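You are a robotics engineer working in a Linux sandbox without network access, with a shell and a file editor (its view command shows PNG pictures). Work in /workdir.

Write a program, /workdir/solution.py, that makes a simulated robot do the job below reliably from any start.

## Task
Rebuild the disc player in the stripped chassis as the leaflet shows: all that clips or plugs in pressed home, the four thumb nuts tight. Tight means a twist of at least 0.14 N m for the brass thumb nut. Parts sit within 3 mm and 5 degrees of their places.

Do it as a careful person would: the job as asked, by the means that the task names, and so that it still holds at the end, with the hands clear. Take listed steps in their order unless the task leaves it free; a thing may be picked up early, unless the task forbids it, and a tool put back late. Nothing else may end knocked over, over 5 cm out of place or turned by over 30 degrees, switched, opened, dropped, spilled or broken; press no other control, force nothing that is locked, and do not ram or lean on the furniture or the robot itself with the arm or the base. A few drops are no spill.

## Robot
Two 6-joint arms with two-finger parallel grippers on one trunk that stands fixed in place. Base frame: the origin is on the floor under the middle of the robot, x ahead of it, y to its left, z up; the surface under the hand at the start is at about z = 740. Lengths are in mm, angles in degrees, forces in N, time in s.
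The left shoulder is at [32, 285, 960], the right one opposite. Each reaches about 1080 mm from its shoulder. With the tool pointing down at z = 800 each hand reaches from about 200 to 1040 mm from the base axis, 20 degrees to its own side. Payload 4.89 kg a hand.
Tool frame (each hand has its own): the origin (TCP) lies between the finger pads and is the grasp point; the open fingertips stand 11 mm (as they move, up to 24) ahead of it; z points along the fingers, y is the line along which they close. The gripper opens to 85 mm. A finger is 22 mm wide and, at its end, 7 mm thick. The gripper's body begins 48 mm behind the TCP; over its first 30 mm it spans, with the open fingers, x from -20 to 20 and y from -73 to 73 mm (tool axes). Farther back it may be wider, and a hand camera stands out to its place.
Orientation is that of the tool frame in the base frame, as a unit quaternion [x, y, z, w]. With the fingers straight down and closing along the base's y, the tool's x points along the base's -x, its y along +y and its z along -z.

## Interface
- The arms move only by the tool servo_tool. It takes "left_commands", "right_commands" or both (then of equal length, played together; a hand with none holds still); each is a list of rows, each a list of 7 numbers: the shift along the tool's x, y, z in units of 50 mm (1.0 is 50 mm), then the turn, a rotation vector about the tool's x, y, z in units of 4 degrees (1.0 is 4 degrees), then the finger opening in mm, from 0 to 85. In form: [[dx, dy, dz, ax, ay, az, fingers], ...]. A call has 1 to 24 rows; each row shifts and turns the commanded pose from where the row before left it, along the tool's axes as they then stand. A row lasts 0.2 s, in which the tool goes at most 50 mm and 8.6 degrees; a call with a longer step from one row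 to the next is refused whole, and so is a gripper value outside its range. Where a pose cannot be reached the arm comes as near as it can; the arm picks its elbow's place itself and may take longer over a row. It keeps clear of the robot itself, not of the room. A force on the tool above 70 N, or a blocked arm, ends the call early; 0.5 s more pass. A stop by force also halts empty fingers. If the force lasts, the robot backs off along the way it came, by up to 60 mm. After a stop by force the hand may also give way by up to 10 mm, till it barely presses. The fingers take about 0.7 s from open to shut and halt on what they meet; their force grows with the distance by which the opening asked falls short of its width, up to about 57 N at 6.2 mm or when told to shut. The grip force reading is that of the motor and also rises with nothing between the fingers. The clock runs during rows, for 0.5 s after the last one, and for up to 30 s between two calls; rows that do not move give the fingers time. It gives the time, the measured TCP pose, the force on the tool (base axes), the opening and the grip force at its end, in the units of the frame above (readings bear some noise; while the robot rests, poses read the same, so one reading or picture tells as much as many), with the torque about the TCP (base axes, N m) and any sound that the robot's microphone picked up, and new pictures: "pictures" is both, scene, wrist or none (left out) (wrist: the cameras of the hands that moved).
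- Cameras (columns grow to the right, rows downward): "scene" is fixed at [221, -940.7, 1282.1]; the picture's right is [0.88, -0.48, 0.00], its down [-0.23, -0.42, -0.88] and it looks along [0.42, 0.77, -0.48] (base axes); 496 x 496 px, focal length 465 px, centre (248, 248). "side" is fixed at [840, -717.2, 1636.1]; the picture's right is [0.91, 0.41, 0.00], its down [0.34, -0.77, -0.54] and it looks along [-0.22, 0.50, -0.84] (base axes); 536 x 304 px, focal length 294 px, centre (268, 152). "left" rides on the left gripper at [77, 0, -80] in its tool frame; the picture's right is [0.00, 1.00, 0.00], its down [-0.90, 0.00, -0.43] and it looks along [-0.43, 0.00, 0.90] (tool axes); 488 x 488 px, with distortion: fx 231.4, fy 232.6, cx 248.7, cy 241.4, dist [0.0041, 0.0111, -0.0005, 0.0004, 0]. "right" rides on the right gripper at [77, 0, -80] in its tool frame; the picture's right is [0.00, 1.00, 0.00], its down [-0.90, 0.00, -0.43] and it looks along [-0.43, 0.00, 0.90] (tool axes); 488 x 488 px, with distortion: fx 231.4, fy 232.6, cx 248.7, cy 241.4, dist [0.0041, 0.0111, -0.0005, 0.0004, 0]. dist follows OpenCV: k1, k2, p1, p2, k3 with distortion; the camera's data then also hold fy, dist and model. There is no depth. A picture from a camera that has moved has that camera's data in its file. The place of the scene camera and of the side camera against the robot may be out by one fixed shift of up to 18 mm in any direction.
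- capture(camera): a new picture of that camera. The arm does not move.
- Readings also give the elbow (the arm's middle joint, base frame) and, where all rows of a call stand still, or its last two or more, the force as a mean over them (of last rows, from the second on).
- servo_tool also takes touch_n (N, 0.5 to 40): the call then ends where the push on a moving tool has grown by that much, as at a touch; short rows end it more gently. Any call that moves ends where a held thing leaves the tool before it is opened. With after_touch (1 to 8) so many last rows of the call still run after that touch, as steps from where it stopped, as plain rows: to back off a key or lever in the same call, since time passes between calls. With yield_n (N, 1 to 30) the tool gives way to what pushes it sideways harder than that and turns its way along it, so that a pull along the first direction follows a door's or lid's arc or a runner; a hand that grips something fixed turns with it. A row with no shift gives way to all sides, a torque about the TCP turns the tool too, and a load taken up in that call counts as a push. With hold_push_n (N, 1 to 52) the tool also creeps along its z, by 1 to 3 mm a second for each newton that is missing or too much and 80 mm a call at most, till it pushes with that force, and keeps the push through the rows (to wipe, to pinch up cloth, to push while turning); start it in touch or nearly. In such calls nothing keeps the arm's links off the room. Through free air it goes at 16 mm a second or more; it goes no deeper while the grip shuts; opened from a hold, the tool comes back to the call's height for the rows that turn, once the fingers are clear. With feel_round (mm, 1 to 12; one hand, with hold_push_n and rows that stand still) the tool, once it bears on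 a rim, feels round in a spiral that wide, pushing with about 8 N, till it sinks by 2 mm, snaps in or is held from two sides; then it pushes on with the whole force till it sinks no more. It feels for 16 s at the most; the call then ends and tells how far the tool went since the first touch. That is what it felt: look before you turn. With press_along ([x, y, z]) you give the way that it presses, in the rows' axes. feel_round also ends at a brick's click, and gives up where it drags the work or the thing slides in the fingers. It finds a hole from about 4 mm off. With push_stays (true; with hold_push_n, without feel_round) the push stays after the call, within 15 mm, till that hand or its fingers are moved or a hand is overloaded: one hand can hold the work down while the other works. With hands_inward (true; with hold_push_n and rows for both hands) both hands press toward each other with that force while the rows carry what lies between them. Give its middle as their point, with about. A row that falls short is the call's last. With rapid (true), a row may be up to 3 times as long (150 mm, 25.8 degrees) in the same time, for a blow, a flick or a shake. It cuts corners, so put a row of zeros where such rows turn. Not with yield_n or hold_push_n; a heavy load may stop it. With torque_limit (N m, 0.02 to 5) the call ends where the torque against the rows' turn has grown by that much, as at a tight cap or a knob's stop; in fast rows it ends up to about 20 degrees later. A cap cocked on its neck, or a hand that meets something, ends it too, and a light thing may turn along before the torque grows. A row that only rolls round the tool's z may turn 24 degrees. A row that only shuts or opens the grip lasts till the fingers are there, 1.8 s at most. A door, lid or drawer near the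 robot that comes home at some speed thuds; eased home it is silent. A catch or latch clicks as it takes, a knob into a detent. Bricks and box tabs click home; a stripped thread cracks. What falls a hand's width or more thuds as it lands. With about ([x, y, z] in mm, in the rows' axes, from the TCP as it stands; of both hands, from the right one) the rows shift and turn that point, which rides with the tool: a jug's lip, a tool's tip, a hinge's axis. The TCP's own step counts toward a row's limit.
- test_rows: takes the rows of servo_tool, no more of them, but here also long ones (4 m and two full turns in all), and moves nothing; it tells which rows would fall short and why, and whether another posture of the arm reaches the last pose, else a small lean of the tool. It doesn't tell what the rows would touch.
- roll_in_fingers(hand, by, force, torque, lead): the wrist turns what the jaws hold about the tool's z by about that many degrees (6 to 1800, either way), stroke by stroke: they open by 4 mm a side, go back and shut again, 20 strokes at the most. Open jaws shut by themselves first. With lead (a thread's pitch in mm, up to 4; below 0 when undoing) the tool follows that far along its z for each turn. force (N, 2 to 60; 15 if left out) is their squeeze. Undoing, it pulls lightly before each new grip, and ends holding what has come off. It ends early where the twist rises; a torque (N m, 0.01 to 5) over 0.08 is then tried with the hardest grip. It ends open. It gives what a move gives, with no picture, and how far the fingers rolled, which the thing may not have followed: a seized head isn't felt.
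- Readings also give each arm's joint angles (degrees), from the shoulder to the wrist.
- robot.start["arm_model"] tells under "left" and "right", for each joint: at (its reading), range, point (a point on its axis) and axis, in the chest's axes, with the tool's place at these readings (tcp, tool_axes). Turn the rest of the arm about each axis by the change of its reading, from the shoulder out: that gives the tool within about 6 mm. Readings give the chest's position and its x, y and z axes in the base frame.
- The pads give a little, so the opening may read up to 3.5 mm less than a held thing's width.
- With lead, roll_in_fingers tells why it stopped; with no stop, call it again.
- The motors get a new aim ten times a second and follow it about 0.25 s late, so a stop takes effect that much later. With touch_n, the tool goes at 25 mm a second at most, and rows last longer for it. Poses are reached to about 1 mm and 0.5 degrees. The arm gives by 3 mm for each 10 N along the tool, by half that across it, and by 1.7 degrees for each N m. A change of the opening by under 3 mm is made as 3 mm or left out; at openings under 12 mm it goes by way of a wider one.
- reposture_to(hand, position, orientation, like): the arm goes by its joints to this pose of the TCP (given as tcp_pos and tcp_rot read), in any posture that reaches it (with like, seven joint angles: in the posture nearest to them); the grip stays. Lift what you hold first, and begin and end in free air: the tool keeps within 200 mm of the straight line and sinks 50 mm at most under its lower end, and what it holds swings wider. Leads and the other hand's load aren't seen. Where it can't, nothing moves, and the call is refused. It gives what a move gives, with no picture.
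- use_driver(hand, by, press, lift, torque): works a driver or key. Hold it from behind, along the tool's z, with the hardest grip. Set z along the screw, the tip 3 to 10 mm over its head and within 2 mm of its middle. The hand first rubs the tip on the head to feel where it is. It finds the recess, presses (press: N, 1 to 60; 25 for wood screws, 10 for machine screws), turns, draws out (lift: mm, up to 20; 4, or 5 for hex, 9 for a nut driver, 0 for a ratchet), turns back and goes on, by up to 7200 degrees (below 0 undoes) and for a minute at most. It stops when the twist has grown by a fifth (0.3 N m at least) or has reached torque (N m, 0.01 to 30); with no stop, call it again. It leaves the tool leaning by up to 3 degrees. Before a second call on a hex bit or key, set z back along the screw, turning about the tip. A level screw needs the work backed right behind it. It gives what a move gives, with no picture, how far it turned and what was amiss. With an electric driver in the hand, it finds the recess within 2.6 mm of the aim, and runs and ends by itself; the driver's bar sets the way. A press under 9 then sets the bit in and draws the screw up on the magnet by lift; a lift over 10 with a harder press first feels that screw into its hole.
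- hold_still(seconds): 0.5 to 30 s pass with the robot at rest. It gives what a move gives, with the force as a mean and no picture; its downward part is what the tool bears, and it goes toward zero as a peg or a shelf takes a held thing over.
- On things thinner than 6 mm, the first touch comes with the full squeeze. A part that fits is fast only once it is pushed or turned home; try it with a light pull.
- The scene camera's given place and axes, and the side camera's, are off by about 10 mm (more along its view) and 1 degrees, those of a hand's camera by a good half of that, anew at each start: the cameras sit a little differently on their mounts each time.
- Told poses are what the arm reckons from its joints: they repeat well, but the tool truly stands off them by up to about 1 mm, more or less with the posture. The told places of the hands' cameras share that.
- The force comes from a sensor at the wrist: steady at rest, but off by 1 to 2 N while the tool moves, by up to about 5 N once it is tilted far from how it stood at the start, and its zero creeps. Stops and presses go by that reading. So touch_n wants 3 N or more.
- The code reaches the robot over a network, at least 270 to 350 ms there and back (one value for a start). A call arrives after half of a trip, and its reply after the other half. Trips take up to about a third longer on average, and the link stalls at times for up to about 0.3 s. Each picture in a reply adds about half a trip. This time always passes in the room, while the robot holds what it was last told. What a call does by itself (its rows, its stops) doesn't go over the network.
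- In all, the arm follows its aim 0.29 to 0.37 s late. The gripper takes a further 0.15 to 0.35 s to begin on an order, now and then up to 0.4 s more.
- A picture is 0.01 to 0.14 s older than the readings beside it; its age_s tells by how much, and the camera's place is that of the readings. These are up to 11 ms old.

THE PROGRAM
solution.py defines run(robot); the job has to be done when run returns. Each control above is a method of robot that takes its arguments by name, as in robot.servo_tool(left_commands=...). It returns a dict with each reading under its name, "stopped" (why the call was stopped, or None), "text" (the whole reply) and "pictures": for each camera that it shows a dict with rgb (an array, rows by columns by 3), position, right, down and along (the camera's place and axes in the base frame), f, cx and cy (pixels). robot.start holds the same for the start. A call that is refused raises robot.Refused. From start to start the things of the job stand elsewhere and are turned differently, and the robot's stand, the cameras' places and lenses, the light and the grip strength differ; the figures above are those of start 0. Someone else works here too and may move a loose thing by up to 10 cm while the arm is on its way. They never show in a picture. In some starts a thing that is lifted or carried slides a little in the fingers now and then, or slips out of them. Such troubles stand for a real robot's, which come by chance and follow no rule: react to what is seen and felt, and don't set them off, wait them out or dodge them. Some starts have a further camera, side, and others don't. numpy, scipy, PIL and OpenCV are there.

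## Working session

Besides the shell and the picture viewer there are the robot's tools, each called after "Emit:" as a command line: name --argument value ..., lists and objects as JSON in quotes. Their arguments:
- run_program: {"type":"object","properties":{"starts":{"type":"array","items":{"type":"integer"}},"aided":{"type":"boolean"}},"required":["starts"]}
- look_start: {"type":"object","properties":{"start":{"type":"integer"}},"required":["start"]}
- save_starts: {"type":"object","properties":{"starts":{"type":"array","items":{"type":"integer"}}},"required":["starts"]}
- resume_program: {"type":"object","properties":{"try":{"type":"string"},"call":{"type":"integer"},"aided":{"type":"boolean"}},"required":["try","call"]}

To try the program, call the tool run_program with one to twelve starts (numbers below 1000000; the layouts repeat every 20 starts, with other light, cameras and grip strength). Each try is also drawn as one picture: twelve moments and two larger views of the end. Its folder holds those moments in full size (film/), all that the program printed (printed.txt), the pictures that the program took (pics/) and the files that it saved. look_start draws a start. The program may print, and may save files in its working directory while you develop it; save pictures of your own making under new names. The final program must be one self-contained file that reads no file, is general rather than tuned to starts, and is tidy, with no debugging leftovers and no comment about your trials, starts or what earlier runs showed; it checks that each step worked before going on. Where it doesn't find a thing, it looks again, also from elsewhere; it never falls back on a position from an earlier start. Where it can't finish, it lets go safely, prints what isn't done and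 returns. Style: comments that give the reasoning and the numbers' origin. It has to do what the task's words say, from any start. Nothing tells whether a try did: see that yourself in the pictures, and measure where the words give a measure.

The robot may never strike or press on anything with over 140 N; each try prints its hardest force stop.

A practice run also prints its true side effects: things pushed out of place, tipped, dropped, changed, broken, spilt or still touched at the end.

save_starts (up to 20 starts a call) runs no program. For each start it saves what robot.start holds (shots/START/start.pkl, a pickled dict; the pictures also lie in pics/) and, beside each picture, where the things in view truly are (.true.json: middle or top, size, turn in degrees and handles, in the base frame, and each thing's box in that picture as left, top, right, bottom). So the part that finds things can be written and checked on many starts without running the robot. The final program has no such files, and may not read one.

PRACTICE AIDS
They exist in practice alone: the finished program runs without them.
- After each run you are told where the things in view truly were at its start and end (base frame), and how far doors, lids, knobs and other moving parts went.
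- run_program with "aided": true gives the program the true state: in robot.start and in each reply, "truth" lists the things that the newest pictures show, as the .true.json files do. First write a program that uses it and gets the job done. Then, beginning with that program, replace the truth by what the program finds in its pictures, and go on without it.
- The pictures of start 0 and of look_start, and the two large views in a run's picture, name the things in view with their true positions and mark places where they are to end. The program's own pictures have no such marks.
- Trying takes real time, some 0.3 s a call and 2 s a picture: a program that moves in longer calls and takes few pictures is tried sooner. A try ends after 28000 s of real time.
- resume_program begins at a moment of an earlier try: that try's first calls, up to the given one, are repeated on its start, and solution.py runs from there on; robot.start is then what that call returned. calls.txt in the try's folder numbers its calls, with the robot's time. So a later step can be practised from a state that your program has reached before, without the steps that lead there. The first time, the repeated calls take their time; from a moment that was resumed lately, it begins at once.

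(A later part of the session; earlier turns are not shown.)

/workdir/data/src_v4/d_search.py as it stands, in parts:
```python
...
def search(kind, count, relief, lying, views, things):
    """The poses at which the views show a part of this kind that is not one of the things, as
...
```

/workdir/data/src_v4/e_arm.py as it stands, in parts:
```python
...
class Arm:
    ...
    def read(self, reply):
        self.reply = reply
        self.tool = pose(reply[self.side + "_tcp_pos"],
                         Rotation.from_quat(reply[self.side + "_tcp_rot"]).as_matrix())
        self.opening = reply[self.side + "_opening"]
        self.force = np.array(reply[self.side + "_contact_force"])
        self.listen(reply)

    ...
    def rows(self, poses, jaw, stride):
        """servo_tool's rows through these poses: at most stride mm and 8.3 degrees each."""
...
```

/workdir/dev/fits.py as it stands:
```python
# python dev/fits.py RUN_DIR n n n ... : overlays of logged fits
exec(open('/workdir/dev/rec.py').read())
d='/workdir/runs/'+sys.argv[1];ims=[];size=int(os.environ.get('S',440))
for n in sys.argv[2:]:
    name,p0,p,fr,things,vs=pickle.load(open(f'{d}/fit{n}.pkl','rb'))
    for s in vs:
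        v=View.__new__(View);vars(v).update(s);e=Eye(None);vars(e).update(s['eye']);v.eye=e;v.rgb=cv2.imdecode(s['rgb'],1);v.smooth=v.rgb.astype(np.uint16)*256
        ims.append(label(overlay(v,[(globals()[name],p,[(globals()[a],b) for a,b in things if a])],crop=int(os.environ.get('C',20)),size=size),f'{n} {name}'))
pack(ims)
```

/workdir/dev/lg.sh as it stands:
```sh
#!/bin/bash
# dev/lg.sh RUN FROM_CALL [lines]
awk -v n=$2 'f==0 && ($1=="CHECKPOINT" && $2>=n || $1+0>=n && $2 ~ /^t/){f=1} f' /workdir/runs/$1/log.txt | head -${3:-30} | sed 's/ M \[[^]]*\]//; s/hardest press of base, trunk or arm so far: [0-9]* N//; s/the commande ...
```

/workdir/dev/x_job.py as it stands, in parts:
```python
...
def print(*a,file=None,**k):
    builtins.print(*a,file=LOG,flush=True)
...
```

```bash
cd /workdir && cat src/d_search.py
```

```text
# ---------------------------------------------------------------------------------------------
# Searching: where on the bench do several pictures agree with a part's outline and colours?
# ---------------------------------------------------------------------------------------------

# Each material's usual tone (see View.tones) and its spread, measured under many lights.
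TONES = {
    "mat": ((0, 0.01, 0), (0.25, 0.08, 0.04)), "wood": ((0, 0.81, 0.06), (0.3, 0.16, 0.05)),
    "green": ((-0.5, 0.28, 0.33), (0.35, 0.2, 0.17)), "brown": ((-0.35, 1.1, 0), (0.35, 0.4, 0.07)),
    "yellow": ((0, 1.17, 0.29), (0.4, 0.35, 0.12)), "brass": ((-0.35, 1.45, 0.28), (0.45, 0.45, 0.15)),
    "blue": ((-0.45, -0.5, -0.03), (0.35, 0.22, 0.06)), "black": ((-0.75, 0.25, -0.05), (0.35, 0.14, 0.06)),
    "glass": ((-1.1, 0.25, 0.05), (0.45, 0.4, 0.15)), "metal": ((0.05, 0.4, -0.01), (0.4, 0.25, 0.06)),
    "steel": ((0.15, 0.25, 0), (0.35, 0.12, 0.05)), "white": ((0.35, 0.4, 0), (0.25, 0.17, 0.05)),
    "red": ((-0.8, 1.1, -0.36), (0.45, 0.4, 0.15)), "hole": ((-1.2, 0.3, 0), (0.6, 0.7, 0.15)),
}


def tone_match(tones, material):
    """From -1, where a tone is that of the bare mat or bench, to 1 for the material's."""
    def likelihood(name):
        mean, width = np.float32(TONES[name])
        return (1 + (((tones - mean) / width) ** 2).sum(-1) / 4) ** -3.5 / width.prod()

    own = likelihood(material)
    return 2 * own / (own + likelihood("mat") + likelihood("wood") + 1.5) - 1


def surface(solid, eye, count, margin=0):
    """Rays from an eye into the solid's box: the points they hit and the material there, and
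    the points in the box that the other rays were aimed at."""
    aims = solid.centre + (solid.size + 2 * margin) * np.random.default_rng(0).uniform(-0.5, 0.5, (count, 3))
    depth, piece, _ = solid.cast(eye, unit(aims - eye))
    hit = np.isfinite(depth)
    return eye + unit(aims - eye)[hit] * depth[hit, None], solid.material[piece[hit]], aims[~hit]


def likeness(solid, place, views, things):
    """How well the pictures show the solid's colours at this pose and not round it, -1 to 1.
    Small patches count for more than their share: it is they that tell a part's ends apart."""
    found, around = {}, []
    for view in views:
        local, hiders = inverse(view.camera) @ place, view.hiders(things)
        points, material, beside = surface(solid, inverse(local)[:3, 3], 700, 5)
        seen, beside = apply(local, points), apply(local, beside)
        shown = view.shows(seen, hiders)
        for name in set(material[shown]) & set(TONES):
            found.setdefault(name, []).extend(tone_match(view.tones(seen[shown & (material == name)]), name))
        beside = beside[view.shows(beside, hiders)]
        if len(beside) and found:
            around.extend(tone_match(view.tones(beside), max(found, key=lambda name: len(found[name]))))
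    if not found:
        return 0.0
    own = np.average([np.mean(each) for each in found.values()], weights=[len(each) ** 0.5 for each in found.values()])
    return own - (np.mean(np.maximum(around, 0)) if around else 0)


class Relief:
    """Edges and colours at each cell of a grid over the bench, level by level, as the mean of
    all views that see the cell. What really lies at a level agrees between views; the rest
    smears out. area holds the grid's corners in the frame, whose z is the mat's top."""

    LEVEL, SIDES, RIM = 4, 12, 40  # mm between levels; directions of edges; spare cells all round

    def __init__(self, views, frame, area, things, cell=2):
        self.frame, self.corner, self.cell, self.cache = frame, np.array(area[0], float), cell, {}
        self.size = tuple(((np.array(area[1]) - area[0]) // cell).astype(int).tolist())
        self.cells = np.dstack(np.meshgrid(*map(np.arange, self.size))) * cell + self.corner
        self.maps = [self.flatten(view, things) for view in views]

    def flatten(self, view, things):
        """A view laid out on the mat's plane: edge direction (doubled, so that its sign drops
        out), tones, and whether the pixel is of use. Also the camera's place over that plane."""
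        camera = inverse(self.frame) @ view.camera
        x, y = (start + self.cell * np.arange(-self.RIM, count + self.RIM, 0.5)
                for start, count in zip(self.corner, self.size))
        seen = apply(inverse(camera), np.dstack([*np.meshgrid(x, y), np.zeros((len(y), len(x)))]))
        pixels = view.project(seen)
        usable = sample(view.bare(things), pixels / view.COARSE) * view.inside(pixels, 2) * (seen[..., 2] > 30)
        tones = view.tones(seen)
        gx, gy = (cv2.Sobel(tones, cv2.CV_32F, k, 1 - k) / 8 for k in (1, 0))
        edge = np.dstack([(gx * gx - gy * gy).sum(2), 2 * (gx * gy).sum(2)])
        strength = np.sqrt(np.linalg.norm(edge, axis=2, keepdims=True)) + 1e-6
        edge = cv2.GaussianBlur(edge / (strength * (strength + 0.06)), (0, 0), 1.0)
        layers = np.dstack([edge, tones, np.ones_like(usable)]) * usable[..., None]
        return np.ascontiguousarray(layers[::2, ::2], np.float32), camera[:3, 3]

    def layer(self, level, what):
        """The evidence, in hundredths, for a material or an edge's direction (a number) at a level."""
        if level not in self.cache:
            stack = []
            for layers, eye in self.maps:
                # A higher plane's picture is the mat's, shrunk toward the point under the camera.
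                scale, foot = eye[2] / max(eye[2] - level * self.LEVEL, 1), (eye[:2] - self.corner) / self.cell
                stack.append(cv2.warpAffine(layers, np.c_[scale * np.eye(2), foot * (1 - scale) + self.RIM],
                                            self.size, flags=cv2.INTER_LINEAR | cv2.WARP_INVERSE_MAP))
            stack = np.array(stack)
            total, whole = stack.sum(0), stack[..., 5:] > 0.99
            tones, count = np.sort(np.where(whole, stack[..., 2:5], 9), axis=0), whole.sum(0)[None]
            median = (np.take_along_axis(tones, np.maximum(count - 1, 0) // 2, 0)  # leaves glare out
                      + np.take_along_axis(tones, count // 2, 0))[0] / 2
            self.cache[level] = total[..., :2] / (total[..., 5:] + 0.5), median, count[0, ..., 0] > 0
        if (level, what) not in self.cache:
            edge, tones, seen = self.cache[level]
            if what in TONES:
                found = tone_match(tones, what) * seen
            else:
                phase = 2 * np.pi * what / self.SIDES
                found = edge @ np.float32([-np.cos(phase), -np.sin(phase)])
            self.cache[level, what] = np.rint(100 * found).astype(np.int16)
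        return self.cache[level, what]

    def heights(self, things):
        """For each cell, the height of the topmost of these things; -inf where none lies."""
        spots = apply(self.frame, np.insert(self.cells, 2, 0, axis=2)).reshape(-1, 3)
        eye = apply(self.frame, (0, 0, 1e6))
        return 1e6 - first_hit(things, eye, unit(spots - eye)).reshape(self.cells.shape[:2])

    def matches(self, solid, rest, period, stances, count):
        """The best poses of a solid that rests so, as (score, pose); it looks the same again
        after turning by period degrees. Each stance is a lean, the height of the solid's lowest
        point, and a mask of the cells where it may lie like that."""
        rest = rest @ pose(-solid.centre)
        points, tangents, patches, materials = template(solid, rest)
        spots, hull = np.vstack([points, patches]), apply(rest, solid.creases(3)[0])
        steps = int(np.radians(period) * np.linalg.norm(spots[:, :2], axis=1).max() / self.cell / 1.3)
        (width, height), found = self.size, []
        for lean, base, mask in stances:
            left, top, columns, rows = cv2.boundingRect(mask.astype(np.uint8))
            for yaw in np.linspace(0, period, max(steps, 1), endpoint=False) if rows else ():
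                turned = lean @ turn(Z, yaw)
                turned[2, 3] = base - (hull @ turned[2, :3]).min()
                cells = np.rint(apply(turned, spots) / (self.cell, self.cell, self.LEVEL)) + (left, top, 0)
                sides = np.rint(np.arctan2(tangents @ turned[1, :3], tangents @ turned[0, :3]) / np.pi * self.SIDES)
                score = np.where(mask[top:top + rows, left:left + columns], 0, -15000).astype(np.int16)
                for (i, j, level), what in zip(cells.astype(int).tolist(), (sides % self.SIDES).tolist() + materials):
                    if -columns < i < width and -rows < j < height:
                        source = self.layer(level, what)[max(j, 0):j + rows, max(i, 0):i + columns]
                        score[max(-j, 0):, max(-i, 0):][:source.shape[0], :source.shape[1]] += source
                for _ in range(count):
                    _, best, _, (i, j) = cv2.minMaxLoc(score)
                    found.append((best / 100 / len(points),
                                  self.frame @ shift(*self.cells[top + j, left + i], 0) @ turned @ rest))
                    cv2.circle(score, (i, j), int(12 / self.cell), -15000, -1)
        return found


def template(solid, rest):
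    """What shows from straight above: edge points with their tangents, and patches of colour."""
    random, eye = np.random.default_rng(0), apply(inverse(rest), (0.1, 0.2, 2000))
    points, tangents = solid.outline(eye, 1.5)
    few = np.resize(random.permutation(len(points)), 100)
    patches, material, _ = surface(solid, eye, 1500)
    groups = [np.flatnonzero(material == name) for name in TONES]
    shares = np.sqrt([len(group) for group in groups])
    some = np.concatenate([group[:round(22 * share / shares.sum())] for group, share in zip(groups, shares)])
    return (apply(rest, points[few]), tangents[few] @ rest[:3, :3].T,
            apply(rest, patches[some]), material[some].tolist())


def best_views(views, solid, place, things, count):
    """The views that show most of the solid, and largest."""
    spots = apply(place, solid.centre + solid.size * np.random.default_rng(0).uniform(-0.4, 0.4, (24, 3)))
    ranked = []
    for view in views:
        seen = apply(inverse(view.camera), spots)
        ranked.append(view.shows(seen, view.hiders(things)).mean() / np.linalg.norm(seen.mean(0)))
    return [views[k] for k in np.argsort(ranked)[::-1][:count] if ranked[k] > 0.3 * max(ranked)]


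def upright_at(solid, place):
    """A frame at the solid's middle with the base's axes, as seen from the solid's own."""
    return inverse(place) @ pose(apply(place, solid.centre))


def examine(kind, place, views, things):
    """Fits a rough pose to the views. Returns how much it then looks like the part, and the pose."""
    views, lean = best_views(views, kind.solid, place, things, 5), min(10, 400 / kind.solid.extent)
    for _ in range(2):
        freedom = leeway(upright_at(kind.solid, place), (2, 2, 2), (lean, lean, lean / 2))
        place, worth = fit(kind.solid, place, views, freedom, things, reach=9)
    return worth + 0.3 * likeness(kind.solid, place, views, things), place


def by_its_buttons(place, views, things):
    """The front panel's outline is the same end for end, and tells little of a shift along it.
    Its pale buttons settle both; where they do not show, they are on the side not seen."""
    spots = np.array([[(-5.02, y, z + dz) for y, z in BUTTONS] for dz in (0, -9, 9)])

    def pallor(place):
        found = []
        for view in views:
            local = inverse(view.camera) @ place
            seen = apply(local, spots)
            if unit(seen[0, 1]) @ local[:3, 0] > 0.3:
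                middle, below, above = view.tones(seen)[..., 0]
                paler = np.clip(middle - np.maximum(below, above), 0, 0.6)
                found.extend(paler[view.shows(seen[0], view.hiders(things))] - 0.15)
        return sum(found)

    tries = [max((each @ shift(0, y, 0) for y in sorted(range(-40, 41), key=abs)), key=pallor)
             for each in (place, place @ HALF_TURN)]
    best = max(tries, key=pallor)
    return best if pallor(best) > 0.4 else max((place, place @ HALF_TURN), key=pallor)


def by_its_hole(place, views):
    """A nut's wheel fits the pictures either way round. Its dark hole tells where the boss is,
    since the hole's mouth stands 3.5 mm off the wheel on that side."""
    disc = [apply(turn(Z, degrees), radius * X) for radius in (0.8, 1.8) for degrees in range(0, 360, 45)]

    def brightness(place):
        total = 0
        for view in views:
            local = inverse(view.camera) @ place
            mouth = NUT.size[2] * (local[:3, 3] @ local[:3, 2] < 0)
            total += view.tones(apply(local, disc + mouth * Z))[:, 0].sum()
        return total

    wheel = pose(NUT.middle[0])
    return min((place, place @ wheel @ turn(X, 180) @ inverse(wheel)), key=brightness)


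def on_the_bench(kind, relief, heights):
    """The stances of a part outside the chassis. Across the mat's edge it leans down to the bench."""
    stances = [(LEVEL, base, np.isinf(heights)) for base in kind.bases]
    for (axis, end), degrees in itertools.product(np.ndindex(2, 2), kind.leans):
        outward = (2 * end - 1) * (relief.cells[..., axis] - MAT[end, axis])
        stances.append((turn(np.cross(Z, np.eye(3)[axis]), (2 * end - 1) * degrees), -MAT_THICKNESS,
                        np.isinf(heights) & (outward > -4) & (outward < min(kind.solid.extent, 30) + 2)))
    return stances


def in_the_chassis(kind, relief, heights):
    """The stances of a part that has dropped into the chassis."""
    return [(LEVEL, deck, np.abs(heights - deck) < 4) for deck in DECKS]


def candidates(kind, relief, stances, count):
    """Rough poses of a kind of part: a list for each of count spots, the likeliest first."""
    solid, found = kind.solid, []
    for rotation, period in kind.rests:
        found += relief.matches(solid, rotation, period, stances, min(count, 7))
    found.sort(key=lambda each: -each[0])
    spots, middles = [], np.zeros((0, 3))
    for score, place in found[:1500]:
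        gaps = np.linalg.norm(middles - apply(place, solid.centre), axis=1)
        if not len(gaps) or gaps.min() > max(12, 0.6 * solid.extent):
            if len(spots) < count and score > 0.1:
                spots.append([(score, place)])
                middles = np.vstack([middles, apply(place, solid.centre)])
        else:
            spot = spots[gaps.argmin()]
            if len(spot) < 4 and score > 0.75 * spot[0][0] and all(kind.apart(place, other)[1] > 22 for _, other in spot):
                spot.append((score, place))
    return [[place for _, place in spot] for spot in spots]


def search(kind, count, relief, lying, views, things):
    """The poses at which the views show a part of this kind that is not one of the things, as
    (score, pose). Parts score 0.3 to 0.85 and what merely resembles them 0.3 at most."""
    stances = lying(kind, relief, relief.heights([each for each in things if each[0] is not HOLDERS]))
    found, known = [], [place for solid, place in things if solid is kind.solid]
    for k, spot in enumerate(candidates(kind, relief, stances, count + 8)):
        if k > count and sum(score > 0.36 for score, _ in found) >= count:
            break
        score, place = max((examine(kind, place, views, things) for place in spot), key=first)
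        if kind.spin is Z and score > 0.15 and (score < 0.42 or angle(place[:3, 2], Z) > 10):
            score, place = max([(score, place)] + [examine(kind, each, views, things)
                                                   for each in kind.tumbled(place)], key=first)
        if score > 0.27 and all(kind.apart(place, other)[0] > 10 for other in known):
            found.append((score, by_its_buttons(place, views, things) if kind.solid is PANEL else place))
            known.append(place)
    return found


def find_chassis(views):
    """The chassis's rough pose, its open side toward the robot. Its mat lies on the bench."""
    relief = Relief(views, shift(0, 0, BENCH + MAT_THICKNESS), ((320, -440), (1000, 440)), [], cell=4)
    anywhere = [(LEVEL, CHASSIS.low[:, 2].min(), np.ones(relief.cells.shape[:2], bool))]
    tries = [relief.matches(CHASSIS, turn(Z, yaw), 0, anywhere, 1)[0] for yaw in np.arange(-12, 13, 1.5)]
    place = max(tries, key=first)[1]
    for reach in (10, 6):
        place, worth = fit(CHASSIS, place, views, leeway(LEVEL, (4, 4, 0.3), (0.01, 0.01, 1)), reach=reach)
    return place, worth
```

```bash
cd /workdir && W=190 bash dev/lg.sh 034_start68 459 14;  S=400 C=40 python dev/fits.py 034_start68 210 211 219
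```

```text
  459 t1776 r 2r j36  @ [3.6,6.9,81.7] F [0.3,0.5,0.4] o 36.0 0.0 
    fit#216 CHASSIS 1 v d [0.04,0.92,1.23] [-0.0,0.0,-0.0] w 0.23
    fit#217 CHASSIS 1 v d [3.71,1.27,0.21] [-0.0,0.0,0.0] w 0.45
    fit#218 DRIVE 1 v d [-0.1,-0.1,-0.23] [0.0,0.0,-0.0] w 0.38
    fit#219 BRIDGE 1 v d [-0.6,-0.18,-0.55] [-0.1,-0.1,0.4] w 0.10
    fit#220 BRIDGE 1 v d [-0.44,-0.17,-0.39] [-0.2,-0.2,0.3] w 0.10
clamp bridge: it does not show at its seat
  461 t1781 r 7r j36 {'touch_n': 20} @ [0.7,5.1,125.4] F [0.2,0.6,0.0] o 36.0 0.2 
  463 t1790 l 17r j85  @ [-0.8,-47.9,101.4] F [0.5,0.8,0.5] o 85.3 0.1 
   look_round [False]
PLAN clamp bridge None
   look_round [False]
   look_round [False]
   look_round [False]
```

View /workdir/view/a.png

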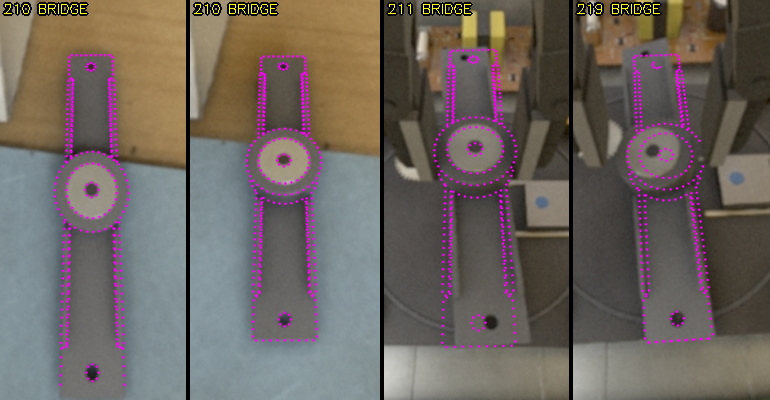

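```bash
cd /workdir && W=180 bash dev/lg.sh 034_start85 118 400 | grep -E "PLAN|seen|look_round|slipped|seated|sunk|tuner:|left the tool" | head -24;  W=180 bash dev/lg.sh 034_start85 140 60 | grep "TUNER" | head -30 | cut -c1-80
```

```text
PLAN tuner 3.2 right open 63 grip 1 -> holder from [-107.7,-358.2,5.9] z[0.9,-0.5,0.0]
   seen True [-107.5,-357.8,5.7] z[0.9,-0.5,-0.0] truth-belief [0.4,-0.0,1.3]
     off seat sunk True [-0.2,0.2,0.4] [0.2,0.0,-0.2]
PLAN tuner 2.0 right open 23.6 grip 0 -> seat from [90.0,-312.0,18.0] z[0.0,0.0,1.0]
   seen True [90.4,-312.4,17.9] z[0.0,-0.0,1.0] truth-belief [-0.4,-0.4,1.1]
  140 t368 r 12r j0  @ [28.8,-180.1,134.3] F [0.4,-0.1,-0.5] o 0.0 38.0 r10 the held thing left the tool; the commanded pose is now the measured one
tuner: it slipped out of the fingers
   look_round ['[62.9,-209.2,10.3] z[-0.1,0.0,1.0]']
PLAN tuner 2.7 right open 63 grip 1 -> holder from [62.9,-209.2,10.3] z[-0.1,0.0,1.0]
   seen True [61.8,-207.8,8.6] z[0.0,-0.0,1.0] truth-belief [0.2,0.0,9.5]
     off seat sunk True [-0.2,-0.3,-0.9] [0.2,-0.2,0.3]
PLAN tuner 4.0 right open 23.6 grip 0 -> seat from [90.0,-312.0,18.0] z[0.0,0.0,1.0]
   seen True [90.6,-312.7,17.9] z[0.0,-0.0,1.0] truth-belief [-0.6,-0.1,8.1]
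     off seat sunk True [-0.5,0.3,-0.5] [-0.0,0.3,-0.4]
   seated 0.2 truth-belief [-0.6,-0.1,7.1]
   seated 0.3 truth-belief [-0.4,0.1,6.8]
   seated 0.1 truth-belief [-0.6,0.0,7.0]
   seated 1.6 truth-belief [-0.0,-0.0,7.1]
   seated 0.1 truth-belief [-0.1,0.1,7.2]
   seated 1.5 truth-belief [-0.5,0.1,7.0]
tuner: it did not go home
PLAN tuner 6.5 right open 19.6 grip 0 -> seat from [24.5,-158.9,43.6] z[0.0,-0.0,1.0]
   seen True [24.0,-159.1,41.1] z[0.0,-0.0,1.0] truth-belief [0.0,0.3,7.9]
     off seat sunk True [0.0,-0.8,-1.0] [-0.0,-0.0,0.1]
    fit#57 TUNER 2 v d [-0.67,1.3,-1.01] [3.1,2.1,0.1] w 0.48
    fit#58 TUNER 2 v d [-0.13,0.03,-0.24] [-0.0,0.2,0.1] w 0.49
    fit#59 TUNER 2 v d [-2.04,0.7,-1.24] [-2.0,-4.5,-0.5] w 0.35
    fit#60 TUNER 2 v d [-0.16,0.08,-0.61] [-0.3,0.4,0.2] w 0.36
    fit#61 TUNER 2 v d [-0.3,0.04,0.02] [-0.0,-0.0,0.2] w 0.48
    fit#62 TUNER 1 v d [-0.02,-0.1,-0.05] [-0.0,-0.1,0.2] w 0.48
    fit#63 TUNER 1 v d [-0.09,-0.03,-0.64] [-0.2,-0.2,0.2] w 0.49
    fit#64 TUNER 1 v d [-0.11,-0.04,-0.64] [-0.2,-0.2,0.2] w 0.50
    fit#65 TUNER 2 v d [0.74,-0.82,-0.17] [-0.5,-0.7,-0.0] w 0.42
    fit#66 TUNER 2 v d [0.08,-0.42,-0.11] [-1.5,-0.1,-0.1] w 0.45
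    fit#67 TUNER 2 v d [-0.16,-1.25,0.33] [-2.3,2.3,-0.2] w 0.33
    fit#68 TUNER 2 v d [-0.33,0.0,0.06] [-0.0,1.6,-0.2] w 0.31
    fit#69 TUNER 2 v d [-0.25,0.5,-0.01] [-0.0,-0.0,-0.3] w 0.37
    fit#70 TUNER 1 v d [0.12,-0.08,0.09] [-0.0,-0.1,0.1] w 0.33
    fit#71 TUNER 1 v d [-0.03,-0.07,0.72] [-0.0,-0.0,0.1] w 0.36
    fit#72 TUNER 1 v d [-0.42,-0.16,1.33] [-0.1,-0.0,-0.1] w 0.38
    fit#77 TUNER 1 v d [-0.22,-0.8,0.17] [-1.8,-0.6,-0.5] w 0.42
    fit#78 TUNER 1 v d [-0.63,-0.73,-1.36] [-1.8,-1.1,-0.6] w 0.42
```

```bash
cd /workdir && S=300 C=25 python dev/fits.py 034_start85 61 69 70 81
```

```text
(no output)
```

View /workdir/view/a.png

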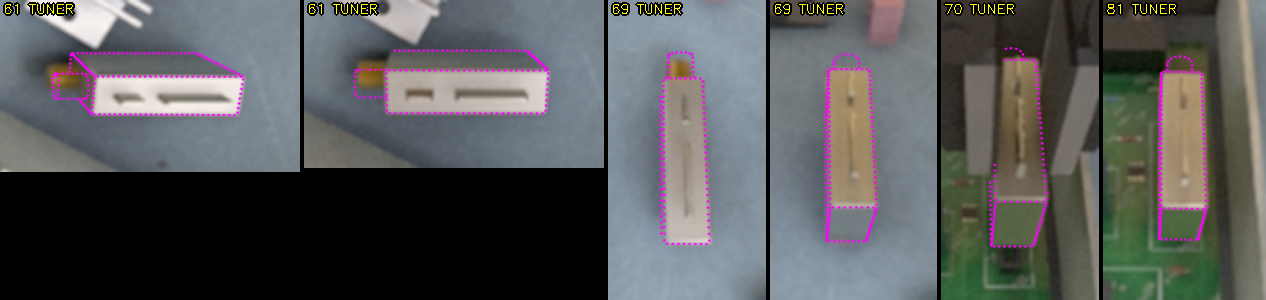

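```bash
cd /workdir && for r in $(ls runs | grep -E '^0(2[0-9]|3[0-9])'); do [ -f runs/$r/log.txt ] && grep -A8 "slipped out of the fingers" runs/$r/log.txt | grep -E "slipped|look_round" | tr '\n' ' ' | sed 's/: it slipped out of the fingers//g; s/  */ /g; s/look_round//g' | sed "s/^/$r /;s/$/\n/"; done | cut -c1-330; ls runs | grep -cE '^0(2[0-9]|3[0-9])'
```

```text
021_start40 thumb nut  ['[-53.8,-328.4,6.3] z[-0.0,-0.0,1.0]'] 
021_start45 thumb nut  ['[30.0,-434.5,6.5] z[-0.0,-0.0,1.0]'] 
021_start46 fuse  ['[87.8,257.9,2.6] z[-0.0,0.0,1.0]'] 
028_start52 thumb nut  ['[-151.4,-421.7,-1.1] z[-0.0,0.0,1.0]'] front panel  ['[98.4,6.1,28.3] z[-0.1,-0.0,1.0]'] front panel  [False] 
028_start53 drive  ['[-31.1,285.0,14.9] z[0.0,-0.0,1.0]'] thumb nut  ['[-168.4,-454.7,1.8] z[-0.3,-1.0,0.0]'] 
033_start60 display  ['[7.3,-390.3,4.8] z[0.5,0.9,-0.0]'] 
033_start61 thumb nut  ['[83.5,-239.2,6.8] z[-0.0,-0.0,1.0]'] 
033_start62 tuner  ['[65.4,-214.1,6.4] z[0.3,-1.0,-0.0]'] 
033_start70 fuse  ['[-9.4,202.3,1.6] z[0.0,-0.0,1.0]'] 
033_start78 thumb nut  ['[16.6,-275.5,6.5] z[-0.0,-0.0,1.0]'] 
034_start68 mains board  ['[105.3,289.4,12.5] z[-0.0,-0.0,1.0]'] fuse  ['[61.1,227.8,2.6] z[-0.0,0.0,1.0]'] thumb nut  ['[62.5,-402.0,6.1] z[-0.0,-0.0,1.0]'] thumb nut  ['[62.4,-401.8,6.1] z[-0.0,-0.0,1.0]'] 
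034_start71 display 
034_start76 tuner  ['[81.9,-286.9,5.5] z[-0.0,1.0,-0.0]'] tuner  ['[88.9,-312.3,18.0] z[-0.0,-0.0,1.0]'] 
034_start85 tuner  ['[62.9,-209.2,10.3] z[-0.1,0.0,1.0]'] 
034_start98 decoder board  ['[-73.1,-256.9,13.7] z[0.0,-0.0,1.0]'] 
56
```

```bash
cd /workdir && W=170 bash dev/lg.sh 034_start84 192 50 | grep -v "hold_push_n': 10}" | cut -c1-200 | head -36
```

```text
CHECKPOINT 192 step 7 damper real 698 cpu 61
PLAN damper 1.0 left open 28 grip 0 -> seat from [40.4,429.6,6.1] z[0.0,-0.0,1.0]
  193 t494 l 14r j85  @ [100.5,427.1,81.8] F [0.0,0.0,0.5] o 85.1 0.0 
    fit#88 DAMPER 2 v d [0.29,-0.51,0.29] [-1.7,0.4,-0.0] w 0.55
    fit#89 DAMPER 2 v d [-0.02,-0.02,0.04] [-0.3,0.1,0.0] w 0.55
    fit#90 DAMPER 2 v d [0.21,-0.01,0.04] [-0.0,-0.0,0.0] w 0.54
   seen True [40.9,429.1,6.0] z[-0.0,-0.0,1.0] truth-belief [-0.1,-0.0,0.8]
  195 t498 l 3r j28  @ [41.8,428.7,52.3] F [0.5,0.1,0.2] o 28.1 0.0 
  196 t500 l 6r j28 {'touch_n': 6} @ [41.0,429.2,26.9] F [0.5,-0.1,-0.3] o 28.1 0.1 
  197 t502 l 3r j0  @ [41.0,429.2,27.0] F [0.2,-0.3,-0.1] o 12.6 50.8 
  198 t504 l 4r j0 {'touch_n': 25} @ [41.1,428.9,47.1] F [-0.2,-0.1,-0.5] o 12.6 51.6 
  201 t514 l 6r j0 {'touch_n': 12} @ [64.4,-47.1,85.4] F [0.0,-0.2,0.6] o 11.5 51.1 
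    fit#91 DAMPER 1 v d [-0.0,-0.0,-0.0] [0.0,0.0,0.0] w 0.01
    fit#92 DAMPER 1 v d [-0.01,-0.01,-3.56] [0.0,0.3,0.0] w 0.23
    fit#93 DAMPER 1 v d [-0.24,-0.01,-3.25] [0.0,0.6,0.0] w 0.23
    fit#94 CHASSIS 1 v d [-0.6,0.15,-0.05] [0.0,-0.0,0.0] w 0.46
  202 t516 l 3r j0 {'touch_n': 6} @ [63.4,-46.5,76.2] F [0.1,0.4,1.1] o 11.5 50.5 r3 TOUCH
     off seat hover [-0.0,-0.2,32.9] [-0.1,0.0,-0.0]
  205 t523 l 19r j0 {'touch_n': 5} @ [64.2,-47.3,46.1] F [0.0,0.3,0.4] o 14.8 50.7 r18 TOUCH
  207 t531 l 4r j0 {'hold_push_n': 10, 'feel_round': 3} @ [63.4,-47.6,46.3] F [1.5,-0.2,0.9] o 14.8 50.9 the left tool went since the first touch: [-1.0, 0.0, 0.1] | r4 i
  208 t533 l 4r j0 {'touch_n': 5} @ [63.4,-47.6,46.3] F [0.6,0.0,0.4] o 14.8 50.7 r3 TOUCH
  210 t539 l 4r j0 {'hold_push_n': 10, 'feel_round': 3} @ [64.4,-48.0,46.1] F [0.3,0.6,-0.4] o 14.8 51.2 the left tool went since the first touch: [0.8, -0.4, 0.0] | r4 i
  211 t541 l 4r j0 {'touch_n': 5} @ [64.4,-48.0,46.1] F [-0.1,0.3,0.7] o 14.8 51.0 r3 TOUCH
     off seat sunk False [0.4,-0.7,3.7] [0.3,-0.3,0.6]
  213 t544 l 2r j0 {'touch_n': 12} @ [64.5,-47.7,85.7] F [0.2,-0.7,0.6] o 14.8 50.2 
    fit#95 DAMPER 1 v d [0.0,-0.0,0.0] [0.0,0.0,0.0] w 0.03
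    fit#96 DAMPER 1 v d [-0.03,0.01,-3.83] [0.0,0.7,0.0] w 0.30
    fit#97 DAMPER 1 v d [-0.29,0.02,-3.48] [-0.0,1.1,0.0] w 0.30
    fit#98 CHASSIS 1 v d [0.27,-0.26,-0.12] [0.0,0.0,-0.0] w 0.47
  214 t546 l 3r j0 {'touch_n': 6} @ [64.6,-47.9,74.3] F [0.6,-0.2,0.1] o 14.8 51.1 
     off seat hover [0.3,-0.3,32.0] [-0.1,0.0,-0.0]
  215 t548 l 18r j0 {'touch_n': 5} @ [64.7,-47.9,65.0] F [-0.2,-0.2,0.9] o 14.8 50.7 r8 TOUCH
  217 t556 l 4r j0 {'hold_push_n': 10, 'feel_round': 3} @ [63.8,-47.4,46.4] F [0.6,0.1,1.3] o 14.8 50.5 the left tool went since the first touch: [-0.9, 0.7, -18.9] | r4 
  218 t557 l 5r j0 {'touch_n': 5} @ [63.8,-47.4,46.4] F [0.8,-0.4,1.3] o 14.8 50.7 r3 TOUCH
  220 t576 l 4r j0 {'hold_push_n': 10, 'feel_round': 3} @ [60.5,-46.2,46.4] F [4.6,-5.6,4.4] o 14.8 51.0 the left tool went since the first touch: [-3.4, 1.2, 0.2]
  221 t578 l 5r j0 {'touch_n': 5} @ [60.5,-46.3,46.4] F [2.8,-2.1,-0.1] o 14.8 50.2 r4 TOUCH
```

```bash
cd /workdir && cat > dev/held.py <<'E'
# python dev/held.py SOLID: the three see_held fits and the height at which it sank
import sys,re,glob
S=sys.argv[1];rows=[]
for f in sorted(glob.glob('/workdir/runs/03[3-9]*/log.txt')):
    L=open(f).read().split('\n')
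    for i,l in enumerate(L):
        if "'touch_n': 12" in l and all(f' {S} 1 v' in x for x in L[i+1:i+4]):
            W=[float(x.split()[-1]) for x in L[i+1:i+4]];D=[eval(re.search(r'd (\[.*?\])',x)[1]) for x in L[i+1:i+4]];R=[eval(re.search(r'\] (\[.*?\])',x)[1]) for x in L[i+1:i+4]]
            nx=next((x for x in L[i+4:i+30] if 'sunk' in x or x.startswith('PLAN')),'')
            if 'sunk' in nx: rows.append((W,D,R,nx.split('sunk')[1].split(']')[0],f.split('/')[-2][-2:],L[i+1].split()[0]))
print(len(rows))
rows.sort(key=lambda r:r[0][0])
for W,D,R,s,r,n in rows[:int(sys.argv[2])]: print(r,n,W,D[1],D[2],R[2],s)
import numpy as np;print('median',np.median([r[0] for r in rows],axis=0))
E
python dev/held.py DAMPER 16; python dev/held.py BRIDGE 4;python dev/held.py DRIVE 3;python dev/held.py DECODER 3
```

```text
89
84 fit#91 [0.01, 0.23, 0.23] [-0.01, -0.01, -3.56] [-0.24, -0.01, -3.25] [0.0, 0.6, 0.0]  False [0.4,-0.7,3.7
60 fit#110 [0.03, 0.28, 0.37] [-0.0, -0.01, 4.1] [2.34, -0.02, 1.58] [0.0, 0.9, 0.0]  True [1.7,-0.1,-0.9
84 fit#95 [0.03, 0.3, 0.3] [-0.03, 0.01, -3.83] [-0.29, 0.02, -3.48] [-0.0, 1.1, 0.0]  False [-2.7,0.8,3.9
84 fit#99 [0.03, 0.31, 0.31] [-0.03, -0.01, -3.88] [-0.33, -0.0, -3.46] [0.0, 2.4, 0.0]  False [-3.2,0.8,3.5
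61 fit#79 [0.04, 0.19, 0.23] [-0.05, -0.01, 1.75] [1.38, -0.02, 0.04] [0.0, 2.4, 0.0]  True [-1.5,-0.4,-0.4
87 fit#112 [0.06, 0.29, 0.33] [-0.03, 0.02, -2.54] [0.89, -0.53, -3.81] [1.0, 1.8, -0.0]  True [0.9,-0.3,-1.4
74 fit#90 [0.11, 0.22, 0.24] [-0.08, -0.0, 1.2] [1.12, -0.02, -0.25] [0.0, 2.0, -0.0]  True [0.5,-0.2,-1.8
72 fit#75 [0.12, 0.18, 0.21] [-0.0, 0.0, 0.9] [1.28, 0.03, -0.56] [-0.0, -0.2, 0.0]  True [-1.2,-0.3,-0.2
68 fit#103 [0.12, 0.14, 0.15] [-0.04, -0.01, -0.25] [0.14, -0.02, -0.59] [0.0, 2.7, 0.0]  True [-1.2,-0.2,1.0
67 fit#104 [0.14, 0.29, 0.41] [-0.03, 0.01, 1.3] [2.2, -1.27, -1.55] [-0.3, -0.6, -0.0]  True [0.5,-0.2,-2.2
72 fit#84 [0.15, 0.16, 0.18] [0.03, -0.02, 0.47] [1.02, -0.02, -0.86] [0.0, -0.6, -0.0]  True [-0.2,-0.3,0.4
68 fit#112 [0.15, 0.2, 0.23] [-0.06, 0.03, -0.72] [0.79, -0.45, -1.77] [1.6, 2.8, 0.0]  True [-0.2,0.2,0.8
61 fit#88 [0.16, 0.18, 0.21] [-0.02, -0.01, 0.53] [0.89, -0.01, -0.69] [-0.0, 1.5, 0.0]  True [-0.9,-0.0,0.3
68 fit#94 [0.16, 0.17, 0.19] [-0.01, -0.01, 0.34] [0.84, -0.02, -0.74] [0.0, 1.2, -0.0]  True [-0.2,0.0,-0.1
64 fit#89 [0.17, 0.27, 0.3] [-0.03, 0.0, 0.84] [1.15, -0.0, -0.41] [0.0, 1.1, 0.0]  True [-0.1,-0.0,-0.5
74 fit#99 [0.17, 0.22, 0.27] [-0.07, 0.04, -1.14] [0.59, -0.31, -2.08] [2.3, 4.0, 0.0]  True [-1.5,-0.5,1.2
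median [0.24 0.27 0.3 ]
20
68 fit#211 [0.1, 0.14, 0.15] [-0.03, -0.03, 1.68] [-0.02, -0.28, 1.96] [-0.1, -0.0, 1.3]  True [-3.8,-1.0,2.8
75 fit#179 [0.33, 0.33, 0.34] [-0.05, -0.03, 0.31] [-0.06, -0.08, 0.37] [-0.1, 0.0, 0.3]  True [0.5,0.3,1.5
76 fit#233 [0.34, 0.36, 0.36] [-0.06, -0.01, -0.91] [-0.17, -0.05, -0.76] [0.1, -0.1, -0.1]  True [-0.1,0.7,1.7
65 fit#195 [0.35, 0.35, 0.35] [0.09, -0.03, 0.12] [0.23, 0.01, -0.04] [-0.1, 0.3, -0.1]  True [0.1,-0.2,1.9
median [0.395 0.405 0.405]
21
74 fit#119 [0.27, 0.43, 0.43] [-0.09, 0.02, -2.42] [-0.12, 0.02, -2.45] [-0.1, -0.0, -2.4]  True [0.2,0.5,-0.5
61 fit#117 [0.34, 0.34, 0.37] [0.78, -0.22, 0.24] [0.96, -0.33, 0.15] [0.0, -0.1, -0.0]  True [0.4,-0.2,-0.2
72 fit#113 [0.35, 0.39, 0.4] [0.42, -0.06, -1.4] [0.5, -0.1, -1.5] [-0.1, -0.1, 0.0]  True [0.2,-0.3,1.1
median [0.42 0.43 0.43]
24
84 fit#10 [0.26, 0.4, 0.41] [-0.17, -0.23, 0.07] [-0.19, -0.24, 0.1] [-2.0, 3.2, -2.0]  True [0.1,-0.2,1.7
68 fit#6 [0.36, 0.36, 0.36] [0.14, -0.04, -0.17] [0.18, -0.03, -0.18] [-0.0, -0.1, 0.1]  True [0.4,0.1,1.2
75 fit#6 [0.38, 0.38, 0.39] [0.26, 0.02, -0.09] [0.37, 0.06, -0.16] [-0.0, 0.1, -0.0]  True [0.6,0.2,1.3
median [0.455 0.455 0.46 ]
```

```bash
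cd /workdir && grep -n -B6 -A4 "front panel: it slipped" runs/028_start52/log.txt | sed 's/ M \[[^]]*\]//' | cut -c1-170 | head -26; echo; for r in $(ls runs | grep -E '^03[34]'); do awk -v r=$r '/touch_n.: 25/{t0=substr($2,2)} /left the tool/{print r, substr($2,2)-t0, $0}' runs/$r/log.txt | sed 's/ F .*//; s/{.*}//' ; done
```

```text
807-   seen True [158.7,13.6,26.2] z[-0.0,-0.0,1.0] truth-belief [-0.4,31.3,-1.4]
808-  565 t2243 l 3r j22  @ [159.2,14.7,83.2] F [-0.2,-0.6,-0.5] o 22.4 0.1 
809-  566 t2245 l 6r j22 {'touch_n': 6} @ [159.8,14.6,57.6] F [-0.3,-0.2,-0.2] o 22.4 0.1 
810-  568 t2249 l 3r j0  @ [159.1,13.8,57.4] F [-1.0,0.1,-0.3] o 10.1 44.6 
811-  569 t2251 l 5r j0 {'touch_n': 25} @ [158.7,14.0,77.6] F [-0.2,0.7,-1.9] o 10.1 44.4 
812-  570 t2252 l 16r j0  @ [139.5,9.5,137.1] F [0.0,0.2,-0.9] o 0.0 32.2 r5 the held thing left the tool; the commanded pose is now the measured one
813:front panel: it slipped out of the fingers
814-  571 t2256 l 14r j85  @ [129.3,-53.7,104.3] F [0.1,0.1,0.0] o 85.0 0.1 
815-   look_round ['[98.4,6.1,28.3] z[-0.1,-0.0,1.0]']
816-PLAN front panel 5.3 right open 22 grip 0 -> seat from [98.4,6.1,28.3] z[-0.1,-0.0,1.0]
817-    fit#267 PANEL 2 v d [1.64,0.18,0.01] [0.0,-0.2,-0.2] w 0.26
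--
919-   seen True [153.8,39.6,25.3] z[-0.2,-0.0,1.0] truth-belief [0.5,-0.7,-0.5]
920-  703 t2677 r 3r j22  @ [138.9,39.4,81.2] F [-1.5,1.9,2.2] o 21.7 0.0 
921-  704 t2679 r 5r j22 {'touch_n': 6} @ [144.6,40.1,57.2] F [-1.1,1.2,2.7] o 21.7 0.0 
922-  706 t2682 r 3r j0  @ [145.7,39.6,56.4] F [-0.3,1.7,2.5] o 10.1 44.9 
923-  707 t2683 r 4r j0 {'touch_n': 25} @ [145.4,39.6,75.7] F [-0.9,1.4,1.0] o 10.1 44.8 
924-  708 t2685 r 24r j0  @ [145.7,39.6,137.4] F [-1.6,1.8,1.6] o 0.0 36.0 r4 the held thing left the tool; the commanded pose is now the measured one
925:front panel: it slipped out of the fingers
926-  710 t2694 l 16r j85  @ [142.7,-22.5,103.3] F [-0.2,1.0,-0.8] o 85.0 0.0 
927-   look_round [False]
928-PLAN front panel None
929-GAVE UP Traceback (most recent call last):

033_start60 5   404 t1607 r 12r j0  @ [8.8,-386.6,96.2]
033_start61 3   313 t1095 r 24r j0  @ [76.8,-200.6,109.7]
033_start62 3   142 t382 r 12r j0  @ [28.3,-182.6,134.7]
033_start70 5   101 t305 l 24r j0  @ [-6.2,156.3,107.8]
033_start78 4   317 t1127 r 24r j0  @ [18.2,-233.4,112.2]
034_start68 2   58 t182 l 16r j0  @ [92.0,262.6,114.3]
034_start68 4   126 t339 l 21r j0  @ [41.0,173.9,109.0]
034_start68 0   362 t1212 r 24r j0  @ [63.4,-401.8,53.2]
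034_start68 0   373 t1237 r 4r j0  @ [62.4,-401.6,49.4]
034_start71 4   419 t1665 r 24r j0  @ [165.4,-334.9,178.1]
034_start76 1   208 t533 r 12r j0  @ [80.4,-278.8,44.1]
034_start76 0   249 t630 r 5r j0  @ [82.3,-312.3,74.6]
034_start85 3   140 t368 r 12r j0  @ [28.8,-180.1,134.3]
034_start98 2   37 t138 r 24r j0  @ [-67.8,-243.6,117.4]
```

```bash
cd /workdir && cat dev/pn.py | head -20; python dev/pn.py 16 $(ls runs | grep -E '^03[34]') | cut -c1-220
```

```text
import re,glob,sys
K=sys.argv[1]
for d in sys.argv[2:]:
    T=open(f'/workdir/runs/{d}/log.txt').read();m=re.search(rf'CHECKPOINT \d+ step {K} .*?CHECKPOINT',T,re.S)
    if not m: continue
    out=[];on=0
    for l in m[0].split('\n'):
        if x:=re.search(r'CHASSIS \d v d \[(\S+),(\S+),\S+\] \[\S+,(\S+)\] w (\S+)',l): out.append(f'C({float(x[1]):.1f},{float(x[2]):.1f},{x[3]}d,w{x[4]})');on=1
        elif x:=re.search(r'wall felt \[\S+,(\S+),',l): out.append('wall'+x[1])
        elif x:=re.search(r'sunk (\w)\w+ (\S+) (\S+)',l): out.append(f'SUNK{x[1]}{x[2]}')
        elif x:=re.search(r'seated (\S+)',l): out.append('seen'+x[1])
        elif on and (x:=re.search(r"\{('\w+': \d+.*?)\} @ \[\S+,(\S+)\] F",l)) and ('TOUCH' in l or 'push' in l): out.append(('f' if 'feel' in l else 'p' if 'push' in l else 't')+x[2]+('!' if 'snap' in l else ''))
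    print(d[-2:],' '.join(out)[:int(__import__('os').environ.get('W',330))])
60 C(0.9,-0.7,0.3d,w0.43) t58.6 p52.7 SUNKT[-1.1,0.5,10.9] C(1.0,0.1,0.1d,w0.50) seen0.2
61 C(1.2,-0.5,0.1d,w0.49) t59.3 p54.9 f39.9 SUNKT[5.3,1.5,-1.5] C(1.3,-1.4,0.3d,w0.56) seen-0.0
62 C(0.8,-0.3,0.2d,w0.42) t58.3 p52.1 SUNKT[-1.0,0.1,11.6] C(0.4,-0.0,0.1d,w0.49) seen-0.2
63 C(1.4,-0.2,0.3d,w0.43) t60.9 p60.4 f44.5 SUNKT[-1.7,0.4,3.8] C(1.2,-0.1,0.2d,w0.55) seen-0.1
65 C(1.3,-0.2,0.2d,w0.39) t59.0 p46.8 SUNKT[-0.9,0.4,6.4] C(0.3,0.1,0.0d,w0.53) seen-0.3
66 C(-0.2,0.2,0.0d,w0.51) t62.6 SUNKT[-0.1,0.3,0.2] p62.5 C(-0.0,0.1,-0.0d,w0.49) seen0.7
67 C(1.3,-0.8,0.2d,w0.44) t59.7 p54.1 f40.7 SUNKT[-1.3,-5.2,0.1] C(0.3,1.0,0.2d,w0.38) seen0.4
72 C(1.6,-0.1,0.1d,w0.50) t59.4 p48.6 SUNKT[-1.1,0.6,7.1] C(0.5,-0.1,0.1d,w0.51) seen-0.5
73 C(0.2,0.2,-0.1d,w0.59) t61.8 p47.1 SUNKT[-0.3,-0.0,6.0] C(-0.2,0.1,0.0d,w0.58) seen-0.9
69 C(1.3,-0.6,0.2d,w0.47) t60.7 p54.3 p46.4 SUNKT[-1.3,0.7,5.2] C(0.6,-0.5,0.0d,w0.53) seen0.0
71 C(0.1,0.1,-0.0d,w0.50) C(-0.0,-0.0,0.0d,w0.50) C(1.1,-0.3,0.2d,w0.44) SUNKT[-1.0,0.4,8.9] C(0.1,-0.2,0.1d,w0.47) seen0.1
74 C(1.2,-0.5,0.2d,w0.43) t58.6 p44.4 SUNKT[-0.6,0.1,2.7] C(1.4,-0.1,0.1d,w0.52) seen-0.0
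75 C(0.1,0.3,0.1d,w0.40) t62.4 SUNKT[-0.1,-0.7,0.4] p62.4 C(-0.0,0.1,-0.0d,w0.41) seen0.2
76 C(0.4,0.5,0.0d,w0.43) t62.3 SUNKT[-0.5,-0.0,0.3] p62.2 C(-0.1,-0.0,-0.0d,w0.40) seen0.1
77 C(1.0,-0.3,0.3d,w0.40) t58.8 p57.7 f44.5 SUNKT[-0.7,0.3,2.9] C(1.1,-0.1,0.1d,w0.47) seen-0.0
79 C(1.1,-0.4,0.2d,w0.50) t55.1 p41.4 SUNKT[-0.9,0.1,0.6] C(0.2,-0.5,0.1d,w0.57) seen0.1
84 C(1.3,-0.6,0.2d,w0.43) t59.0 p41.5 SUNKT[-1.4,0.8,1.1] C(0.5,0.1,0.1d,w0.48) seen0.1
87 C(1.2,-0.3,0.2d,w0.46) t56.4 p52.3 SUNKT[-1.4,-0.0,12.5] C(0.6,0.1,0.1d,w0.49) seen-0.3
98 C(1.0,-0.7,0.3d,w0.44) t56.7 p50.4 SUNKT[-1.0,0.0,9.4] C(0.9,-0.7,0.1d,w0.50) seen0.3
```

```bash
cd /workdir && W=150 bash dev/lg.sh 034_start87 103 60 | grep -v " t[0-9]" | head -34
```

```text
CHECKPOINT 103 step 2 switch real 569 cpu 124
PLAN switch 1.0 left open 35.6 grip 0 -> seat from [92.6,21.1,31.3] z[-0.2,0.0,1.0]
    fit#19 SWITCH 2 v d [-2.06,-0.2,-1.49] [1.0,-9.9,0.6] w 0.12
    fit#20 SWITCH 2 v d [0.57,-0.03,-0.9] [0.2,-0.7,-0.0] w 0.12
    fit#21 SWITCH 2 v d [-0.63,0.07,-0.45] [-0.3,0.1,0.9] w 0.07
    fit#22 SWITCH 2 v d [0.04,-0.01,-0.39] [-0.2,0.3,0.1] w 0.07
switch: it is not where it was
   look_round [False]
PLAN switch None
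   look_round [False]
   look_round ['[11.1,-170.7,39.5] z[-1.0,0.1,0.3]']
   look_again []
PLAN switch 3.3 right open 22.5 grip 9-3 -> mat from [11.1,-170.7,39.5] z[-1.0,0.1,0.3]
    fit#23 SWITCH 2 v d [1.05,1.23,0.46] [3.0,-2.0,0.3] w 0.27
    fit#24 SWITCH 2 v d [0.22,0.01,0.02] [0.1,-0.7,0.1] w 0.27
    fit#25 SWITCH 2 v d [-0.57,-0.15,-0.6] [2.2,3.1,-6.3] w 0.15
    fit#26 SWITCH 2 v d [0.44,0.03,-0.91] [0.7,2.3,0.3] w 0.15
switch: it is not where it was
   look_round ['[159.4,-68.1,20.5] z[-0.0,1.0,0.1]']
   DRAG None
PLAN switch None
   look_again []
PLAN switch 2.5 left open 35.6 grip 0 -> seat from [216.9,416.4,11.4] z[0.3,0.0,0.9]
    fit#27 SWITCH 2 v d [0.45,0.45,0.7] [0.7,0.1,-0.8] w 0.44
    fit#28 SWITCH 2 v d [0.03,0.0,0.03] [0.0,0.0,-0.0] w 0.44
    fit#29 SWITCH 2 v d [-0.95,0.92,-2.55] [-11.0,-0.1,-2.8] w 0.14
    fit#30 SWITCH 2 v d [-0.37,-0.09,-0.37] [-0.9,-0.0,0.8] w 0.14
   seen True [217.4,416.9,12.1] z[0.3,-0.0,0.9] truth-belief [-0.0,-0.4,-0.6]
    fit#31 SWITCH 1 v d [-0.01,0.06,-0.07] [0.0,-0.1,-0.1] w 0.49
    fit#32 SWITCH 1 v d [0.06,0.06,-0.13] [0.0,-0.6,-0.1] w 0.51
    fit#33 SWITCH 1 v d [0.65,0.15,-0.67] [0.0,-0.6,-0.1] w 0.52
    fit#34 CHASSIS 1 v d [0.01,-0.09,0.19] [0.0,0.0,0.0] w 0.51
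     off seat hover [-0.2,0.4,32.6] [0.4,0.3,-0.4]
     off seat sunk True [0.5,-0.2,0.4] [0.2,0.2,-0.4]
```

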